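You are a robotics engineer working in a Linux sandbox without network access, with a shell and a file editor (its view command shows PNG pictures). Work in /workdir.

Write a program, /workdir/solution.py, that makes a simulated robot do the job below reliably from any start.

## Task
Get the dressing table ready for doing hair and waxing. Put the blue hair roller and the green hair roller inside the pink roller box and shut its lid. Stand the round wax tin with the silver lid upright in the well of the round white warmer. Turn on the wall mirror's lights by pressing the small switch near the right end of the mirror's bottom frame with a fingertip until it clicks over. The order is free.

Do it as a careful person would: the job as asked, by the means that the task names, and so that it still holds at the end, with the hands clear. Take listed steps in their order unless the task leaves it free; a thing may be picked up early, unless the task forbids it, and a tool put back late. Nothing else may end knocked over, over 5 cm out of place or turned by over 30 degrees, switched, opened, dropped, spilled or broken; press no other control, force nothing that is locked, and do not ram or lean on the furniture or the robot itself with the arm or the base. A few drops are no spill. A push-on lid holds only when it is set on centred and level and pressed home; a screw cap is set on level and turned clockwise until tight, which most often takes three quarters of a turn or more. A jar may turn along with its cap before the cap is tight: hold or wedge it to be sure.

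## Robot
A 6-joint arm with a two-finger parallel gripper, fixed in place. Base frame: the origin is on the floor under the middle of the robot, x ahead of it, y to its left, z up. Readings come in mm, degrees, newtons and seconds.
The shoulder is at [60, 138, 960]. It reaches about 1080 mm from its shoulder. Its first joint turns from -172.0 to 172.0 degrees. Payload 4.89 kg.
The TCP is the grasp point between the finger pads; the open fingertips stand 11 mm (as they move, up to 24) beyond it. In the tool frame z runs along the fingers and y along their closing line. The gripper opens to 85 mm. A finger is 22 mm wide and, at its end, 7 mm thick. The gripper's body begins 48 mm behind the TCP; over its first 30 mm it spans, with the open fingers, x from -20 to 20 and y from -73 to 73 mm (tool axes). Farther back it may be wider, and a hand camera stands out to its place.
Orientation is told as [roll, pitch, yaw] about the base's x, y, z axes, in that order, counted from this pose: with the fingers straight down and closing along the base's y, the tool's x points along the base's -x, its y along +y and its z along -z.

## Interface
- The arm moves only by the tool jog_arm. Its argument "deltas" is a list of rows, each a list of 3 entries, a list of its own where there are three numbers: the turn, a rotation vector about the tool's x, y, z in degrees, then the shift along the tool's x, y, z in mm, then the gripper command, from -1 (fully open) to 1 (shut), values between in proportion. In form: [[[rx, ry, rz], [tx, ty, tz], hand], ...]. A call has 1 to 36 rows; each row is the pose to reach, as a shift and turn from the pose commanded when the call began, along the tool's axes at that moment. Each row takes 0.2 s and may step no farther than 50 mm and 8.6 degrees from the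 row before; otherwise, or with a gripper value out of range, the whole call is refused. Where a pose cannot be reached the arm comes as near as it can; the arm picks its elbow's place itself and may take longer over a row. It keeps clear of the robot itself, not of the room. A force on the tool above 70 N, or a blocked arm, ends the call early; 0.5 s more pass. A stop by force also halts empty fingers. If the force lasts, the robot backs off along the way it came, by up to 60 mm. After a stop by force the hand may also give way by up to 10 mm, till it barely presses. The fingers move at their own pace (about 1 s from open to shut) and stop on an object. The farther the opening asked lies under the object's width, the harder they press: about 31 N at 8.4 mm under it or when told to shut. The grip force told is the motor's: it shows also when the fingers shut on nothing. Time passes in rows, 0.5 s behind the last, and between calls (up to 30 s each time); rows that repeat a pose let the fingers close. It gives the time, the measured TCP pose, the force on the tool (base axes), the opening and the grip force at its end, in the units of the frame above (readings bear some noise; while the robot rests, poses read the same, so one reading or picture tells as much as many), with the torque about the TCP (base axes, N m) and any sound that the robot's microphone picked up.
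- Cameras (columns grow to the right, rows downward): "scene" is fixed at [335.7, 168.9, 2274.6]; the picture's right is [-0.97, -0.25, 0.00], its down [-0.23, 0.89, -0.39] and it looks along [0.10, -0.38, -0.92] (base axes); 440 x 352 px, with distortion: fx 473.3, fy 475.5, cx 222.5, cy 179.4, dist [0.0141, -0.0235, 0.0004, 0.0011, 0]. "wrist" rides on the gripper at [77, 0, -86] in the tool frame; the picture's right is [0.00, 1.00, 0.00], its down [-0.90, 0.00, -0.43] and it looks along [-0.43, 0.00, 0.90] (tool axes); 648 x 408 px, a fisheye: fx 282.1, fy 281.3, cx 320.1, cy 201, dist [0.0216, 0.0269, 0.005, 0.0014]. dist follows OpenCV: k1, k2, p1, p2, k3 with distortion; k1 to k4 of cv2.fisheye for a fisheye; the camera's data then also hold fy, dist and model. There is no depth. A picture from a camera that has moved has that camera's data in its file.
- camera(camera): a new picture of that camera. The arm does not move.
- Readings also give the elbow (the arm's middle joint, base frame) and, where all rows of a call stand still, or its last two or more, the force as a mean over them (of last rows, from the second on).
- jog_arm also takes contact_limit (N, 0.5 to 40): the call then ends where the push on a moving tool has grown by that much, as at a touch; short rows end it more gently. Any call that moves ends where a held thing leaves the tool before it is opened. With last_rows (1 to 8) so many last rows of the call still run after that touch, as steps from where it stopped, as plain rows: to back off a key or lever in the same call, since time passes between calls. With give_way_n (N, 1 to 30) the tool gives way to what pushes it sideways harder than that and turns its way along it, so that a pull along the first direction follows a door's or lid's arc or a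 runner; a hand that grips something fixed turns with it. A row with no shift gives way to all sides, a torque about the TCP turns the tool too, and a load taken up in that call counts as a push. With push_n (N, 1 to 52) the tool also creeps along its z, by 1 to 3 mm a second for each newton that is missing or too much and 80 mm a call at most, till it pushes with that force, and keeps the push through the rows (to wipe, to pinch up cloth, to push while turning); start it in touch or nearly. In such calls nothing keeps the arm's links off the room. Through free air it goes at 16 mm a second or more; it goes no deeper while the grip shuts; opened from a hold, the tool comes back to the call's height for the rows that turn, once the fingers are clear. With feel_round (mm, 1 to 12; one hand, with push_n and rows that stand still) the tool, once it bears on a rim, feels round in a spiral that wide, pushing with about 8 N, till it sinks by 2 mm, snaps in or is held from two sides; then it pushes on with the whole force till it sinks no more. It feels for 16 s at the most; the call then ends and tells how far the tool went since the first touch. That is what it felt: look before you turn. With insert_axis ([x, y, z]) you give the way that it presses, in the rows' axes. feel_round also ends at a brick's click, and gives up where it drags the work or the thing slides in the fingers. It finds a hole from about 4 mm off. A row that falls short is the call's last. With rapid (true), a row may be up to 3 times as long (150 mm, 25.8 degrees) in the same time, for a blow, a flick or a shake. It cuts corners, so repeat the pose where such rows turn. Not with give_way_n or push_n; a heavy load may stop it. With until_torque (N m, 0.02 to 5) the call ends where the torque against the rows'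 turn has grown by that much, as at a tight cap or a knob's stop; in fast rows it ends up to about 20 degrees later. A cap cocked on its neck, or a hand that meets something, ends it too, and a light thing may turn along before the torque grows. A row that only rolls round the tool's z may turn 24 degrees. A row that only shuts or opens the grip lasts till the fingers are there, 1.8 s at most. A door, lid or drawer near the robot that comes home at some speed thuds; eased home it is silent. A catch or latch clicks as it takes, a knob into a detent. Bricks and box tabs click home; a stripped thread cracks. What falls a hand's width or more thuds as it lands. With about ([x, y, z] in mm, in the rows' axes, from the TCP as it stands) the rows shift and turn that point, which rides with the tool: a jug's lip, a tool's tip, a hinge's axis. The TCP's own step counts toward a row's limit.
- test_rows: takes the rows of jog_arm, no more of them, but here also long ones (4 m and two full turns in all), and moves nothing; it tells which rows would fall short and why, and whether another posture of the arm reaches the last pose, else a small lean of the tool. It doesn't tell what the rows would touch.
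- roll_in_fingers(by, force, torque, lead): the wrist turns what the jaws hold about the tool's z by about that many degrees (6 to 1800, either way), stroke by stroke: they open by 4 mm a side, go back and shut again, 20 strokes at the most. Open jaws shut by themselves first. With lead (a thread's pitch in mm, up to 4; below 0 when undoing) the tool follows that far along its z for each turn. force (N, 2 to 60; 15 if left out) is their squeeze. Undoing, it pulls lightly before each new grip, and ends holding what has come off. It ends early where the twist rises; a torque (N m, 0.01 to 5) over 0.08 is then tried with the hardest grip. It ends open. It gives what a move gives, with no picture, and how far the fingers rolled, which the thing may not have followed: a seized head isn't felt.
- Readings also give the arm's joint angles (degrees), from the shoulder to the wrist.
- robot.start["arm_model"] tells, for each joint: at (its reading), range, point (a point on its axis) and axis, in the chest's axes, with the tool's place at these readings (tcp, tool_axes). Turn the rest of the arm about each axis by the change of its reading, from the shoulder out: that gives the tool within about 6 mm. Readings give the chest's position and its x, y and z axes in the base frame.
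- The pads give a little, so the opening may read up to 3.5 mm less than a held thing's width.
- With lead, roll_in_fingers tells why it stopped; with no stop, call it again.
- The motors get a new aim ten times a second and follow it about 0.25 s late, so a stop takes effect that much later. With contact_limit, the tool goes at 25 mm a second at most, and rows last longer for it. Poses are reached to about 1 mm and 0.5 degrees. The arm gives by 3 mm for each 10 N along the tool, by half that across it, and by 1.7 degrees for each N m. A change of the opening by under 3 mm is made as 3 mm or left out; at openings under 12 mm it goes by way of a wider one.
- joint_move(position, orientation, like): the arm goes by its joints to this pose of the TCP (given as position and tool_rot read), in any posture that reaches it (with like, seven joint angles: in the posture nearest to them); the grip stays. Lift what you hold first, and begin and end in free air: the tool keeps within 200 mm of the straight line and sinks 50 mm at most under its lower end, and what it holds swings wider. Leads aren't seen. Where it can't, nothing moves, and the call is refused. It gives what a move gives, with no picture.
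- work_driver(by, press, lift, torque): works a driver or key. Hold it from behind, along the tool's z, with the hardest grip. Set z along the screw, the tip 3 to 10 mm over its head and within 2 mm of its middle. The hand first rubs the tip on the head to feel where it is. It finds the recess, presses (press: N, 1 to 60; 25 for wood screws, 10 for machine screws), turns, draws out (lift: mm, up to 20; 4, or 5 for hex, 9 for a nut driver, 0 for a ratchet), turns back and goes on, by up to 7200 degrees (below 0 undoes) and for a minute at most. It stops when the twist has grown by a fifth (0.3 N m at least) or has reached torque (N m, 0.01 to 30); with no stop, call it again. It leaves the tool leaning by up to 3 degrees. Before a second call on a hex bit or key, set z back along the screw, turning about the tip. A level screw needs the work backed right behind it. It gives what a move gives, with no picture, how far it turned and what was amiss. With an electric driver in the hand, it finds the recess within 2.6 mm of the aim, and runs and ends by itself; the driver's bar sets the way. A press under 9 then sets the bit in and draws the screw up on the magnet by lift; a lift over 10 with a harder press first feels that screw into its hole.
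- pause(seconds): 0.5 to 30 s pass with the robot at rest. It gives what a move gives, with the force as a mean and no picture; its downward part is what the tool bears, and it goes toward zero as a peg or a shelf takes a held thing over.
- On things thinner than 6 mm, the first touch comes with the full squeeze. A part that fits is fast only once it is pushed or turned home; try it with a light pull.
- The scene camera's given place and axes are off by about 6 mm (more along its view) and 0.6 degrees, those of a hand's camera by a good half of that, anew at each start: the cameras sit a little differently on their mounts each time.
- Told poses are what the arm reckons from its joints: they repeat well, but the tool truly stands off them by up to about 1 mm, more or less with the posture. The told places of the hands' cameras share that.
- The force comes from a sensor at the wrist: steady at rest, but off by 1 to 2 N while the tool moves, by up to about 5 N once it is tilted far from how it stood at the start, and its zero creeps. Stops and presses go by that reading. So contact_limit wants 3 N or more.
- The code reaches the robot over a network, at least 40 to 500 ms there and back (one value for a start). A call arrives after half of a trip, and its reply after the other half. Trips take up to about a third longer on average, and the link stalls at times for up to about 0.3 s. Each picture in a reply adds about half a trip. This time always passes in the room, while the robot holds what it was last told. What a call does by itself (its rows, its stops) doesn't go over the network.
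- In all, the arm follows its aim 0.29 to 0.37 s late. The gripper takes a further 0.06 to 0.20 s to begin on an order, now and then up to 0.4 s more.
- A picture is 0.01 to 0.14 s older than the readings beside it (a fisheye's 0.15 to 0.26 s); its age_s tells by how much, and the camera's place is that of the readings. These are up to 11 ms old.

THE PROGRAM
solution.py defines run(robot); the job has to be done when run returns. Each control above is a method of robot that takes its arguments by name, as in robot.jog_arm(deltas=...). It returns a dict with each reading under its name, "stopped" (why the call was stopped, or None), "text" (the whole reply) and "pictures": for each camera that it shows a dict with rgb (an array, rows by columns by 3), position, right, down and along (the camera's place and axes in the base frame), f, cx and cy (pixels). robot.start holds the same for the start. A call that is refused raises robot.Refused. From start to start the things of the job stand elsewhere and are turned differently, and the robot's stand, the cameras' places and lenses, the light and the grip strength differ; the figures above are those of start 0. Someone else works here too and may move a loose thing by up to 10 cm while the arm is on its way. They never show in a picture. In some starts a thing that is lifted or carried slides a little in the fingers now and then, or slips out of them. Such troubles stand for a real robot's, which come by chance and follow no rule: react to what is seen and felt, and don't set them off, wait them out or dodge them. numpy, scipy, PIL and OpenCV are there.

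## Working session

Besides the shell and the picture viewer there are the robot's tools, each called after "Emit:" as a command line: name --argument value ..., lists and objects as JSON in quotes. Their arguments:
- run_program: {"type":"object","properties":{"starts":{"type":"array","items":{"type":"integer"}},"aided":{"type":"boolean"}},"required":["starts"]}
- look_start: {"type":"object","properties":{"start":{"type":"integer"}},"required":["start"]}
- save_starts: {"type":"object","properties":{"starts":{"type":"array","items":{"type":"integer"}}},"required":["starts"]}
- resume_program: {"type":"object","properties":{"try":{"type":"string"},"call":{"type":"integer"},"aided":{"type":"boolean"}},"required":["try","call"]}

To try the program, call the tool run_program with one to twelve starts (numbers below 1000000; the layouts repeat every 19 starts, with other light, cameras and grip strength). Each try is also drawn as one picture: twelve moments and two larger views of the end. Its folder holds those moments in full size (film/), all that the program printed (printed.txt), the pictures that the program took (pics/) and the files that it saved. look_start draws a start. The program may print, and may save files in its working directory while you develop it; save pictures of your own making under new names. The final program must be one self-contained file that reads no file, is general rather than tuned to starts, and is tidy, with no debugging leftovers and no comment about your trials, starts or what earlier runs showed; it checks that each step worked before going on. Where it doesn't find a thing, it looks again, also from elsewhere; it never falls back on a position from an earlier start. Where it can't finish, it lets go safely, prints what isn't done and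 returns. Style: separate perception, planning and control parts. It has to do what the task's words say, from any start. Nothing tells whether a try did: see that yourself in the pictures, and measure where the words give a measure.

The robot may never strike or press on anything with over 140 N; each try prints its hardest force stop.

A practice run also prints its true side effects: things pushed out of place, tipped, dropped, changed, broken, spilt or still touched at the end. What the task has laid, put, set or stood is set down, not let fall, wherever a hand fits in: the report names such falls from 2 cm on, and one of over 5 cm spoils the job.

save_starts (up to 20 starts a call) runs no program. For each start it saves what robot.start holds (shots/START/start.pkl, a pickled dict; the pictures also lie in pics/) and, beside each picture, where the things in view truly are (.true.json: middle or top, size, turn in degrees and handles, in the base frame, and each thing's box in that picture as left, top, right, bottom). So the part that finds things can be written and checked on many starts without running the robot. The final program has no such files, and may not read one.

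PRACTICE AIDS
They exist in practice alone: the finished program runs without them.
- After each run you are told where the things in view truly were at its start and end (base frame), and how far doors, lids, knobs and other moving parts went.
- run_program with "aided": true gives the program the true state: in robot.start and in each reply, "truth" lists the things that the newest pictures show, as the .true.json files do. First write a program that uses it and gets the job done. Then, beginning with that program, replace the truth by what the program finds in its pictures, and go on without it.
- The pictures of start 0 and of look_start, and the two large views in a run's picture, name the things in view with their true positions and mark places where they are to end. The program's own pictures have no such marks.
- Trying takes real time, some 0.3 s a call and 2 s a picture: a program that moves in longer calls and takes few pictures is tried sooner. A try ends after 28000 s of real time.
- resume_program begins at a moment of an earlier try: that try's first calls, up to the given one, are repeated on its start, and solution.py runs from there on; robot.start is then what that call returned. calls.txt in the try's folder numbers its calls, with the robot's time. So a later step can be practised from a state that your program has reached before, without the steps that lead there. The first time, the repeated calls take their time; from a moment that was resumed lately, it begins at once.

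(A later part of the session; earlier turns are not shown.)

Emit:
run_program --starts '[8,13,15,17]' --aided true

```text
start 8: the program ran to its end; ended at 204 s after 97 calls; force stops 0; side effects: none; picture: runs/013_start8/film.png
truly, at the start (base frame, mm): hair roller middle [650.0, 134.0, 811.0], turned 89.0 degrees; roller box top [797.0, -103.0, 827.0], turned -135.0 degrees; hair roller middle [705.0, -13.0, 811.0], turned 46.0 degrees; roller box lid middle [873.0, -180.0, 903.0], turned to 100.0 degrees (shut 0.0, open 100.0); honey wax tin middle [559.0, -49.0, 816.0], turned -135.0 degrees; wax warmer well top [658.0, -262.0, 815.0], turned -135.0 degrees; mirror light switch middle [477.0, -671.0, 1110.0], turned to -0.0 degrees (shut 0.0, open 40.0)
truly, at the end (base frame, mm): hair roller middle [800.0, -66.0, 860.0], turned 87.0 degrees; roller box top [797.0, -103.0, 827.0], turned -135.0 degrees; hair roller middle [775.0, -131.0, 845.0], turned 50.0 degrees; roller box lid middle [795.0, -102.0, 882.0], turned to -0.0 degrees (shut 0.0, open 100.0); honey wax tin middle [659.0, -261.0, 851.0], turned -135.0 degrees; honey wax tin lid middle [659.0, -261.0, 883.0], turned -135.0 degrees; roller box switch middle [682.0, -69.0, 805.0], turned to 0.0 degrees (shut 0.0, open 40.0); wax warmer dial middle [600.0, -203.0, 820.0], turned to 0.0 degrees (shut 0.0, open 180.0); hair roller middle [813.0, -120.0, 860.0], turned -135.0 degrees; hot roller box middle [785.0, -92.0, 812.0], turned -135.0 degrees; press-on nail stand middle [453.0, -127.0, 789.0], turned -55.0 degrees; wax warmer middle [658.0, -261.0, 822.0], turned -135.0 degrees; curling clamp middle [439.0, -291.0, 822.0], turned to -0.0 degrees (shut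 0.0, open 18.0); hot roller box cord middle [894.0, -177.0, 835.0]; curling iron middle [444.0, -295.0, 797.0], turned -135.0 degrees; hot roller box plug middle [933.0, -240.0, 897.0], turned -135.0 degrees
truly, parts that move: roller box lid turns from 0 (shut) to 100 (open) degrees: 100 at the start, -0 to 100 on the way, -0 at the end; mirror light switch turns from 0 (shut) to 40 (open) degrees: -0 at the start, -0 to 39.9 on the way, 39.9 at the end; wax warmer dial turns from 0 (shut) to 180 (open) degrees: 0 at the start, 0 to 0 on the way, 0 at the end; curling clamp turns from 0 (shut) to 18 (open) degrees: -0 at the start, -0 to -0 on the way, -0 at the end; roller box switch turns from 0 (shut) to 40 (open) degrees: 0 at the start, 0 to 0 on the way, 0 at the end; wide dresser drawer slides from 0 (shut) to 336 (open) mm: 0 at the start, 0 to 0 on the way, 0 at the end; lower right linen door turns from 0 (shut) to 100 (open) degrees: 0 at the start, 0 to 0 on the way, 0 at the end; curling iron key slides from 0 (shut) to 3 (open) mm: -0 at the start, -0 to -0 on the way, -0 at the end
blue roller: the held thing left the tool
green roller: the held thing left the tool
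wax tin: the held thing left the tool
All done.

start 13: the program ran to its end; ended at 222 s after 102 calls; force stops 0; side effects: hair roller was let fall 4 cm into its place; picture: runs/013_start13/film.png
truly, at the start (base frame, mm): hair roller middle [307.0, 559.0, 811.0], turned 19.0 degrees; roller box top [587.0, 490.0, 827.0], turned -90.0 degrees; hair roller middle [455.0, 510.0, 811.0], turned -26.0 degrees; roller box lid middle [695.0, 490.0, 903.0], turned to 100.0 degrees (shut 0.0, open 100.0); honey wax tin middle [380.0, 360.0, 816.0], turned -90.0 degrees; wax warmer well top [600.0, 280.0, 815.0], turned -90.0 degrees
truly, at the end (base frame, mm): hair roller middle [571.0, 447.0, 845.0], turned -89.0 degrees; roller box top [587.0, 490.0, 827.0], turned -90.0 degrees; hair roller middle [572.0, 511.0, 844.0], turned -67.0 degrees; roller box lid middle [585.0, 490.0, 882.0], turned to -0.0 degrees (shut 0.0, open 100.0); honey wax tin middle [600.0, 281.0, 851.0], turned -89.0 degrees; mirror light switch middle [762.0, -143.0, 1110.0], turned to 39.9 degrees (shut 0.0, open 40.0); honey wax tin lid middle [600.0, 281.0, 883.0], turned -89.0 degrees; roller box switch middle [482.0, 433.0, 805.0], turned to 0.0 degrees (shut 0.0, open 40.0); wax warmer dial middle [517.0, 281.0, 820.0], turned to 0.0 degrees (shut 0.0, open 180.0); hair roller middle [610.0, 490.0, 860.0], turned -90.0 degrees; press-on nail stand middle [360.0, 230.0, 789.0], turned -10.0 degrees; hot roller box middle [570.0, 490.0, 812.0], turned -90.0 degrees; wax warmer middle [600.0, 280.0, 822.0], turned -90.0 degrees; hair roller middle [628.0, 562.0, 860.0], turned -96.0 degrees; curling clamp middle [466.0, 105.0, 822.0], turned to -0.0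 degrees (shut 0.0, open 18.0); hot roller box cord middle [707.0, 507.0, 835.0]
truly, parts that move: roller box lid turns from 0 (shut) to 100 (open) degrees: 100 at the start, -0 to 100 on the way, -0 at the end; roller box switch turns from 0 (shut) to 40 (open) degrees: 0 at the start, 0 to 0 on the way, 0 at the end; wax warmer dial turns from 0 (shut) to 180 (open) degrees: 0 at the start, 0 to 0 on the way, 0 at the end; curling clamp turns from 0 (shut) to 18 (open) degrees: -0 at the start, -0 to -0 on the way, -0 at the end; wide dresser drawer slides from 0 (shut) to 336 (open) mm: 0 at the start, 0 to 0 on the way, 0 at the end; lower right linen door turns from 0 (shut) to 100 (open) degrees: 0 at the start, 0 to 0 on the way, 0 at the end; curling iron key slides from 0 (shut) to 3 (open) mm: -0 at the start, -0 to -0 on the way, -0 at the end; mirror light switch turns from 0 (shut) to 40 (open) degrees: -0 at the start, -0 to 39.9 on the way, 39.9 at the end
blue roller: the held thing left the tool
green roller: the held thing left the tool
wax tin: the held thing left the tool
All done.

start 15: the program ran to its end; ended at 193 s after 102 calls; force stops 0; side effects: hot roller was dropped, not set down; hair roller was let fall 8 cm into its place; picture: runs/013_start15/film.png
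truly, at the start (base frame, mm): hair roller middle [544.0, 36.0, 811.0], turned 30.0 degrees; roller box top [797.0, -103.0, 827.0], turned -135.0 degrees; hair roller middle [609.0, 25.0, 811.0], turned 7.0 degrees; roller box lid middle [873.0, -180.0, 903.0], turned to 100.0 degrees (shut 0.0, open 100.0); honey wax tin middle [559.0, -49.0, 816.0], turned -135.0 degrees; wax warmer well top [658.0, -262.0, 815.0], turned -135.0 degrees; mirror light switch middle [477.0, -671.0, 1110.0], turned to -0.0 degrees (shut 0.0, open 40.0)
truly, at the end (base frame, mm): hair roller middle [644.0, -16.0, 796.0], turned 18.0 degrees; roller box top [797.0, -103.0, 827.0], turned -135.0 degrees; hair roller middle [802.0, -65.0, 860.0], turned 22.0 degrees; roller box lid middle [873.0, -180.0, 903.0], turned to 100.0 degrees (shut 0.0, open 100.0); honey wax tin middle [659.0, -261.0, 851.0], turned -130.0 degrees; mirror light switch middle [473.0, -675.0, 1110.0], turned to 39.9 degrees (shut 0.0, open 40.0); honey wax tin lid middle [659.0, -261.0, 883.0], turned -130.0 degrees; roller box switch middle [682.0, -69.0, 805.0], turned to 0.0 degrees (shut 0.0, open 40.0); wax warmer dial middle [600.0, -203.0, 820.0], turned to 0.0 degrees (shut 0.0, open 180.0); hair roller middle [813.0, -120.0, 860.0], turned -135.0 degrees; hair roller middle [856.0, -78.0, 860.0], turned -135.0 degrees; hot roller box middle [785.0, -92.0, 812.0], turned -135.0 degrees; press-on nail stand middle [453.0, -127.0, 789.0], turned -55.0 degrees; wax warmer middle [658.0, -261.0, 822.0], turned -135.0 degrees; curling clamp middle [439.0, -291.0, 822.0], turned to -0.0 degrees (shut 0.0, open 18.0); hot roller box cord middle [894.0, -177.0, 835.0]
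truly, parts that move: roller box lid turns from 0 (shut) to 100 (open) degrees: 100 at the start, 100 to 100 on the way, 100 at the end; mirror light switch turns from 0 (shut) to 40 (open) degrees: -0 at the start, -0 to 39.9 on the way, 39.9 at the end; wax warmer dial turns from 0 (shut) to 180 (open) degrees: 0 at the start, 0 to 0 on the way, 0 at the end; curling clamp turns from 0 (shut) to 18 (open) degrees: -0 at the start, -0 to -0 on the way, -0 at the end; roller box switch turns from 0 (shut) to 40 (open) degrees: 0 at the start, 0 to 0 on the way, 0 at the end; wide dresser drawer slides from 0 (shut) to 336 (open) mm: 0 at the start, 0 to 0 on the way, 0 at the end; curling iron key slides from 0 (shut) to 3 (open) mm: -0 at the start, -0 to -0 on the way, -0 at the end; nail lamp key slides from 0 (shut) to 3 (open) mm: -0 at the start, -0 to -0 on the way, -0 at the end
blue roller: the held thing left the tool
blue roller: there is no room for the fingers
blue roller: there is no room for the fingers
blue roller: there is no room for the fingers
blue roller: there is no room for the fingers
blue roller: there is no room for the fingers
blue roller: there is no room for the fingers
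blue roller: there is no room for the fingers
green roller: the held thing left the tool
wax tin: the held thing left the tool
Not done: blue roller, lid.

start 17: the program ran to its end; ended at 426 s after 186 calls; force stops 0; side effects: hot roller was pushed out of place; hot roller was pushed out of place; hot roller was dropped, not set down; hair roller was let fall 9 cm into its place; picture: runs/013_start17/film.png
truly, at the start (base frame, mm): hair roller middle [738.0, 88.0, 811.0], turned 2.0 degrees; roller box top [797.0, -103.0, 827.0], turned -135.0 degrees; hair roller middle [452.0, -29.0, 811.0], turned 38.0 degrees; roller box lid middle [873.0, -180.0, 903.0], turned to 100.0 degrees (shut 0.0, open 100.0); honey wax tin middle [559.0, -49.0, 816.0], turned -135.0 degrees; wax warmer well top [658.0, -262.0, 815.0], turned -135.0 degrees
truly, at the end (base frame, mm): hair roller middle [762.0, 104.0, 796.0], turned -23.0 degrees; roller box top [792.0, -125.0, 827.0], turned -131.0 degrees; hair roller middle [642.0, 14.0, 796.0], turned -36.0 degrees; roller box lid middle [837.0, -164.0, 920.0], turned to 58.9 degrees (shut 0.0, open 100.0); honey wax tin middle [659.0, -262.0, 851.0], turned -134.0 degrees; hair roller middle [735.0, -129.0, 845.0], turned 148.0 degrees; honey wax tin lid middle [659.0, -262.0, 883.0], turned -134.0 degrees; roller box switch middle [676.0, -99.0, 805.0], turned to 0.0 degrees (shut 0.0, open 40.0); wax warmer dial middle [599.0, -203.0, 820.0], turned to 0.0 degrees (shut 0.0, open 180.0); press-on nail stand middle [453.0, -127.0, 789.0], turned -55.0 degrees; hot roller box middle [780.0, -114.0, 812.0], turned -131.0 degrees; wax warmer middle [658.0, -261.0, 822.0], turned -135.0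 degrees; curling clamp middle [439.0, -291.0, 822.0], turned to -0.0 degrees (shut 0.0, open 18.0); curling iron middle [444.0, -295.0, 797.0], turned -135.0 degrees; hot roller box cord middle [896.0, -189.0, 830.0]; curling iron key middle [527.0, -378.0, 815.0], slid to -0.0 (shut 0.0, open 3.0)
truly, parts that move: roller box lid turns from 0 (shut) to 100 (open) degrees: 100 at the start, 48.1 to 100 on the way, 58.9 at the end; wax warmer dial turns from 0 (shut) to 180 (open) degrees: 0 at the start, 0 to 0 on the way, 0 at the end; curling clamp turns from 0 (shut) to 18 (open) degrees: -0 at the start, -0 to -0 on the way, -0 at the end; roller box switch turns from 0 (shut) to 40 (open) degrees: 0 at the start, 0 to 0 on the way, 0 at the end; lower right linen door turns from 0 (shut) to 100 (open) degrees: 0 at the start, 0 to 0 on the way, 0 at the end; wide dresser drawer slides from 0 (shut) to 336 (open) mm: 0 at the start, 0 to 0 on the way, 0 at the end; curling iron key slides from 0 (shut) to 3 (open) mm: -0 at the start, -0 to -0 on the way, -0 at the end; mirror light switch turns from 0 (shut) to 40 (open) degrees: -0 at the start, -0 to 39.9 on the way, 39.9 at the end
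blue roller: the held thing left the tool
blue roller: there is no room for the fingers
blue roller: there is no room for the fingers
blue roller: there is no room for the fingers
blue roller: there is no room for the fingers
blue roller: there is no room for the fingers
blue roller: there is no room for the fingers
blue roller: there is no room for the fingers
green roller: the held thing left the tool
green roller: the fingers did not close on it
green roller: the fingers met something on the way down
green roller: the fingers met something on the way down
green roller: the fingers met something on the way down
green roller: the fingers met something on the way down
green roller: the fingers met something on the way down
green roller: it did not come to rest in the box
wax tin: the held thing left the tool
Not done: blue roller, green roller, lid.
```

```bash
cd /workdir; F='find \(rose\|purple\|tin\) \|fit_box\| w 3[12].* F .*\]  $'; grep -v "$F" runs/013_start15/log.txt | cut -c1-130 | sed -n 9,16p; echo; grep -v "$F" runs/013_start17/log.txt | cut -c1-140 | awk '!s[substr($0,13)]++' | sed -n 8,75p
```

```text
[ 13.4 c6] find green -> [-222.2, -42.1, 811.0] tilt 0 
[ 13.4 c6] find blue -> [-276.5, -80.6, 811.0] tilt 0 
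[ 13.4 c6] plan_grasp blue -> [-276.5, -80.6, 839.5] y-47 p0 56.00 (0.4s)
[ 20.5 c9] plan_stowing blue -> [-23.2, 28.3, 888.6] y-45 p-0 (1.3s)
[ 24.3 c10]    DROPPED blue row 5 of 16 [-150.1, -26.1, 919.5]
[ 31.6 c15]    TRUE roller [-183, -73, 796] t90
[ 31.6 c15] find green -> [-223.7, -41.8, 811.0] tilt 0 
[ 31.6 c15] find blue -> [-183.7, -73.9, 796.0] tilt 90 (0.3s)

[  8.4 c4] plan_grasp blue -> [-178.1, 94.7, 839.3] y35 p-12 56.00 (0.4s)
[ 14.9 c6] find blue -> [-176.4, 94.3, 811.0] tilt 0 
[ 14.9 c6] plan_grasp blue -> [-176.7, 92.3, 839.3] y35 p-12 56.00 (0.4s)
[ 23.2 c9] plan_stowing blue -> [-26.6, 28.9, 888.7] y-45 p-12 (1.3s)
[ 27.1 c10]    DROPPED blue row 6 of 18 [-102.2, 60.2, 919.5]
[ 36.1 c15]    TRUE roller [-171, 122, 796] t91
[ 36.1 c15] find green -> [-298.1, -190.3, 811.0] tilt 0 
[ 36.1 c15] find blue -> [-173.4, 125.2, 796.0] tilt 90 (0.4s)
[ 39.9 c17] find blue -> None 
[ 39.9 c17] find green -> None 
[ 59.3 c31] plan_grasp green -> [-298.1, -190.3, 839.5] y-45 p0 56.00 (0.3s)
[ 63.6 c33] find blue -> [-172.6, 125.1, 796.0] tilt 90 (0.4s)
[ 63.6 c33] find green -> [-296.8, -190.3, 811.0] tilt 0 
[ 63.6 c33] plan_grasp green -> [-296.8, -190.3, 839.5] y-45 p0 56.00 (0.4s)
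[ 70.7 c36] plan_stowing green -> [-24.3, 29.2, 888.4] y-45 p-0 (1.2s)
[ 76.2 c37]    DROPPED green row 14 of 20 [-24.5, 30.3, 925.8]
[ 83.8 c42]    TRUE roller [-88, 30, 841] t90
[ 83.8 c42] find blue -> [-173.5, 124.5, 796.0] tilt 90 (0.3s)
[ 83.8 c42] find green -> [-89.0, 30.4, 845.0] tilt 90 
[ 87.5 c44] find green -> [-87.8, 29.5, 845.0] tilt 90 (0.3s)
[ 87.5 c44] plan_grasp green -> [-87.9, 12.5, 857.3] y45 p12 44.00 
[ 93.6 c46] find green -> [-87.0, 26.9, 853.0] tilt 71 (1.9s)
[ 93.6 c46] plan_grasp green -> [-86.5, 8.9, 871.8] y47 p0 56.00 
[103.1 c49]    jog [-86.7, 9.1, 873.3] w 21.9 7.0 F [-1.0, -0.6, 4.2]  
[111.0 c53] find green -> [-88.2, 29.9, 845.0] tilt 90 (0.4s)
[111.0 c53] plan_grasp green -> [-88.6, 45.3, 856.8] y-134 p22 44.00 
[117.6 c55] find blue -> [-170.7, 123.6, 796.0] tilt 90 (1.9s)
[117.6 c55] find green -> [-84.8, 33.5, 858.0] tilt 55 (1.8s)
[117.6 c55] plan_grasp green -> [-83.6, 41.6, 876.2] y37 p0 56.00 
[129.2 c57] find green -> [-86.8, 29.0, 845.0] tilt 90 (1.8s)
[129.2 c57] plan_grasp green -> [-85.1, 12.1, 857.3] y51 p12 56.00 
[134.5 c59] find green -> [-86.7, 27.4, 845.0] tilt 90 (1.8s)
[134.5 c59] plan_grasp green -> [-85.7, 10.4, 857.3] y49 p12 56.00 
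[141.7 c61]    jog [-85.4, 10.5, 861.9] w 55.9 0.0 F [1.9, 0.2, -1.2] touch 
[149.6 c65]    TRUE roller [23, 59, 860] t0
[149.6 c65] find green -> [-88.3, 29.4, 845.0] tilt 90 (0.4s)
[149.6 c65] plan_grasp green -> [-88.9, 44.8, 856.8] y-133 p22 44.00 
[156.1 c67] find blue -> [-170.1, 123.8, 796.0] tilt 90 
[156.1 c67] find green -> [-86.3, 33.9, 857.9] tilt 57 (1.3s)
[156.1 c67] plan_grasp green -> [-85.6, 49.8, 880.8] y42 p0 56.00 
[165.7 c69] find green -> [-86.7, 28.1, 845.0] tilt 90 (2.0s)
[165.7 c69] plan_grasp green -> [-85.8, 11.2, 857.3] y48 p12 56.00 
[170.9 c71] find green -> [-87.3, 27.4, 845.0] tilt 90 (1.8s)
[170.9 c71] plan_grasp green -> [-86.9, 10.4, 857.3] y46 p12 56.00 
[177.9 c73]    jog [-86.1, 10.7, 864.9] w 55.9 0.1 F [0.3, -0.1, -0.1] touch 
[185.8 c77]    TRUE roller [-88, 29, 841] t90; er box [-17, 0, 812] t0
[185.8 c77] find green -> [-89.1, 29.4, 845.0] tilt 90 (0.4s)
[185.8 c77] plan_grasp green -> [-89.7, 39.4, 857.5] y48 p0 44.00 
[191.7 c79] find green -> [-87.0, 28.6, 845.0] tilt 90 (1.8s)
[191.7 c79] plan_grasp green -> [-86.6, 11.6, 857.3] y46 p12 56.00 
[199.0 c81]    jog [-86.7, 11.9, 864.2] w 55.9 0.1 F [0.6, 0.2, 0.1] touch 
[207.4 c85]    TRUE roller [-89, 30, 841] t90; roller [22, -1, 860] t0; er box [-18, -1, 812] t0
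[207.4 c85] find green -> [-89.4, 29.2, 845.0] tilt 90 (0.4s)
[207.4 c85] plan_grasp green -> [-90.0, 44.6, 856.8] y-133 p22 44.00 
[213.8 c87] find blue -> [-170.8, 123.7, 796.0] tilt 90 (1.4s)
[213.8 c87] find green -> [-87.7, 33.5, 857.8] tilt 57 (1.4s)
[213.8 c87] plan_grasp green -> [-87.1, 49.4, 880.7] y43 p0 56.00 
[224.7 c89] find green -> [-87.1, 21.4, 858.3] tilt 54 (2.0s)
[224.7 c89] plan_grasp green -> [-86.9, 29.5, 876.7] y44 p0 56.00 
[229.4 c91] find green -> [-87.7, 28.5, 845.0] tilt 90 (1.8s)
[229.4 c91] plan_grasp green -> [-87.8, 45.5, 857.3] y45 p-12 56.00 
[234.1 c93] find blue -> None (1.8s)
[234.1 c93] find green -> [-87.5, 27.7, 845.0] tilt 90 (1.7s)
[234.1 c93] plan_grasp green -> [-87.7, 44.7, 857.3] y46 p-12 56.00 
[242.8 c95]    jog [-87.3, 44.5, 864.1] w 55.9 0.0 F [-0.1, -1.1, -0.1] touch 
[249.6 c99]    TRUE roller [-90, 29, 841] t90; roller [21, 59, 860] t0
[249.6 c99] find green -> [-90.1, 29.2, 845.0] tilt 90 (1.8s)
[249.6 c99] plan_grasp green -> [-89.6, 15.6, 856.8] y-133 p22 44.00 
```

```bash
cd /workdir; F='find \(rose\|purple\|tin\|blue\) \|fit_box'; grep -v "$F" runs/013_start17/log.txt | cut -c1-140 | awk '/c99\]/{f=1} f' | sed -n 4,52p; echo; grep "DROP\|TRUE\|held\|land\|plan_st" runs/013_start13/log.txt | cut -c1-130 | sed -n 3,18p
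```

```text
[256.8 c101] find green -> [-88.0, 31.3, 845.0] tilt 90 (1.6s)
[256.8 c101] plan_grasp green -> [-88.0, 48.3, 857.3] y45 p-12 56.00 
[268.9 c103]    jog [-87.5, 48.0, 862.0] w 55.9 0.1 F [-0.4, -1.1, 0.0] touch 
[276.2 c107] find green -> [-90.1, 29.1, 845.0] tilt 90 (0.3s)
[276.2 c107] plan_grasp green -> [-90.6, 44.5, 856.8] y-133 p22 44.00 
[282.6 c109] find green -> [-87.9, 31.4, 845.0] tilt 90 (1.8s)
[282.6 c109] plan_grasp green -> [-88.0, 48.5, 857.3] y45 p-12 56.00 
[296.1 c112]    jog [-84.6, 47.9, 859.7] w 34.0 39.1 F [3.9, -6.6, 5.0]  
[296.1 c112] plan_stowing green -> [-11.5, 11.7, 859.7] y46 p-12 (1.2s)
[300.2 c113]    jog [-17.7, 13.7, 887.6] w 34.0 38.5 F [-5.1, 8.6, -1.9]  
[300.2 c114]    TRUE roller [-19, -5, 871] t93; er box [33, -33, 828] t12; roller [91, -101, 856] t78; roller [192, -162, 796] t90
[300.2 c114] find_held_roller green -> [-18.8, -4.4, 870.5] tilt 88 (1.7s)
[303.5 c115]    jog [-12.7, 11.8, 888.7] w 34.0 38.9 F [-8.4, 11.5, 1.6]  
[304.5 c116]    jog [-12.4, 11.0, 885.6] w 33.7 38.5 F [-2.2, -1.5, -8.0] touch 
[304.5 c116] land -> 25.91 
[305.9 c117]    jog [-11.7, 11.9, 887.5] w 33.7 38.5 F [-3.6, -0.7, -7.6]  
[307.6 c118]    jog [-11.6, 11.6, 891.2] w 33.7 38.5 F [-4.6, -0.6, -7.3]  
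[307.6 c119]    TRUE roller [-13, -7, 876] t93; er box [38, -35, 831] t14; roller [100, -100, 856] t78
[307.6 c119] find_held_roller green -> [-12.1, -6.4, 875.3] tilt 88 (1.6s)
[310.9 c120]    jog [-11.6, 11.7, 891.0] w 33.2 39.5 F [-4.6, -0.8, -7.5]  
[312.0 c121]    jog [-12.1, 12.5, 889.4] w 32.8 39.3 F [-3.5, 1.1, -5.3] touch 
[312.0 c121] land -> 29.70 
[313.3 c122]    jog [-11.8, 11.5, 890.8] w 33.2 38.9 F [-5.5, 2.8, -4.4]  
[315.1 c123]    jog [-11.7, 11.7, 890.8] w 32.8 38.8 F [-4.9, 2.7, -4.6]  
[315.1 c124]    TRUE roller [-13, -6, 877] t93; er box [38, -35, 830] t14; roller [99, -99, 856] t78
[315.1 c124] find_held_roller green -> [-12.8, -6.5, 877.0] tilt 88 (2.0s)
[318.7 c125]    jog [-11.7, 11.7, 890.7] w 32.8 39.1 F [-4.6, 2.6, -4.4]  
[319.8 c126]    jog [-12.2, 12.6, 889.6] w 32.8 38.9 F [-4.6, 3.4, -3.4] touch 
[319.8 c126] land -> 29.90 
[321.1 c127]    jog [-11.1, 12.4, 890.7] w 32.8 38.8 F [-3.8, 4.9, -4.1]  
[322.9 c128]    jog [-11.8, 11.8, 890.8] w 32.8 38.8 F [-3.3, 4.0, -4.5]  
[322.9 c129]    TRUE roller [-13, -7, 878] t93; roller [100, -99, 856] t78
[322.9 c129] find_held_roller green -> [-12.4, -6.3, 877.5] tilt 88 (1.7s)
[326.2 c130]    jog [-11.7, 11.7, 890.8] w 32.8 39.0 F [-3.8, 4.4, -4.3]  
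[327.2 c131]    jog [-11.2, 10.7, 888.5] w 32.8 39.0 F [-1.9, 0.6, -7.4] touch 
[327.2 c131] land -> 28.80 
[328.6 c132]    jog [-10.3, 10.7, 890.2] w 32.8 38.9 F [-2.5, 0.1, -7.8]  
[330.3 c133]    jog [-11.7, 12.0, 891.1] w 32.8 38.7 F [-2.6, -0.8, -7.7]  
[330.3 c134]    TRUE roller [102, -98, 856] t77
[330.3 c134] find_held_roller green -> [-12.6, -5.8, 877.5] tilt 88 (1.8s)
[333.8 c135]    jog [-11.7, 12.1, 891.2] w 32.8 38.3 F [-2.2, -0.7, -7.5]  
[334.9 c136]    jog [-12.4, 12.4, 889.4] w 32.8 38.6 F [-4.0, 1.8, -3.3] touch 
[334.9 c136] land -> 29.71 
[336.2 c137]    jog [-11.6, 12.2, 890.7] w 32.8 38.3 F [-2.8, 3.0, -4.8]  
[339.0 c138]    jog [-86.5, 47.1, 887.6] w 32.0 32.4 F [-0.1, -1.4, 0.5]  
[339.0 c139]    TRUE roller [-87, 29, 874] t93; roller [-26, -62, 845] t90; er box [-5, -20, 812] t0
[339.0 c139] find_held_roller green -> [-84.3, 31.7, 869.9] tilt 87 (1.7s)
[344.4 c140]    jog [-87.7, 48.8, 855.6] w 32.0 32.1 F [0.5, -0.5, 1.2] touch 
[344.4 c140] land -> -1.72 

[ 25.6 c9] plan_stowing blue -> [-26.9, 27.8, 889.1] y0 p-0 (1.2s)
[ 29.6 c10]    DROPPED blue row 6 of 16 [-127.9, 43.4, 919.3]
[ 37.8 c15]    TRUE roller [-233, 13, 796] t90
[ 55.8 c22] plan_stowing blue -> [-19.6, -40.7, 856.3] y0 p-20 (1.3s)
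[ 61.2 c24]    TRUE roller [-8, -41, 868] t109
[ 61.2 c24] find_held_roller blue -> [-4.6, -42.0, 865.2] tilt 71 (1.8s)
[ 61.2 c24] plan_stowing blue -> [-21.4, -46.2, 869.8] y0 p-1 (1.2s)
[ 67.0 c26]    TRUE roller [-16, -47, 880] t90
[ 67.0 c26] find_held_roller blue -> [-13.4, -47.7, 875.2] tilt 89 (1.6s)
[ 74.1 c28] land -> -3.58 
[ 79.9 c32]    TRUE roller [-16, -42, 845] t90
[ 92.5 c37] plan_stowing green -> [-27.0, 30.5, 888.0] y0 p-0 (1.2s)
[ 96.3 c38]    DROPPED green row 6 of 10 [-26.6, 30.7, 919.2]
[103.9 c43]    TRUE roller [-15, 21, 844] t89; roller [41, 72, 860] t0
[139.5 c55] land -> -1.11 
[143.1 c58]    TRUE roller [-16, -43, 845] t90
```

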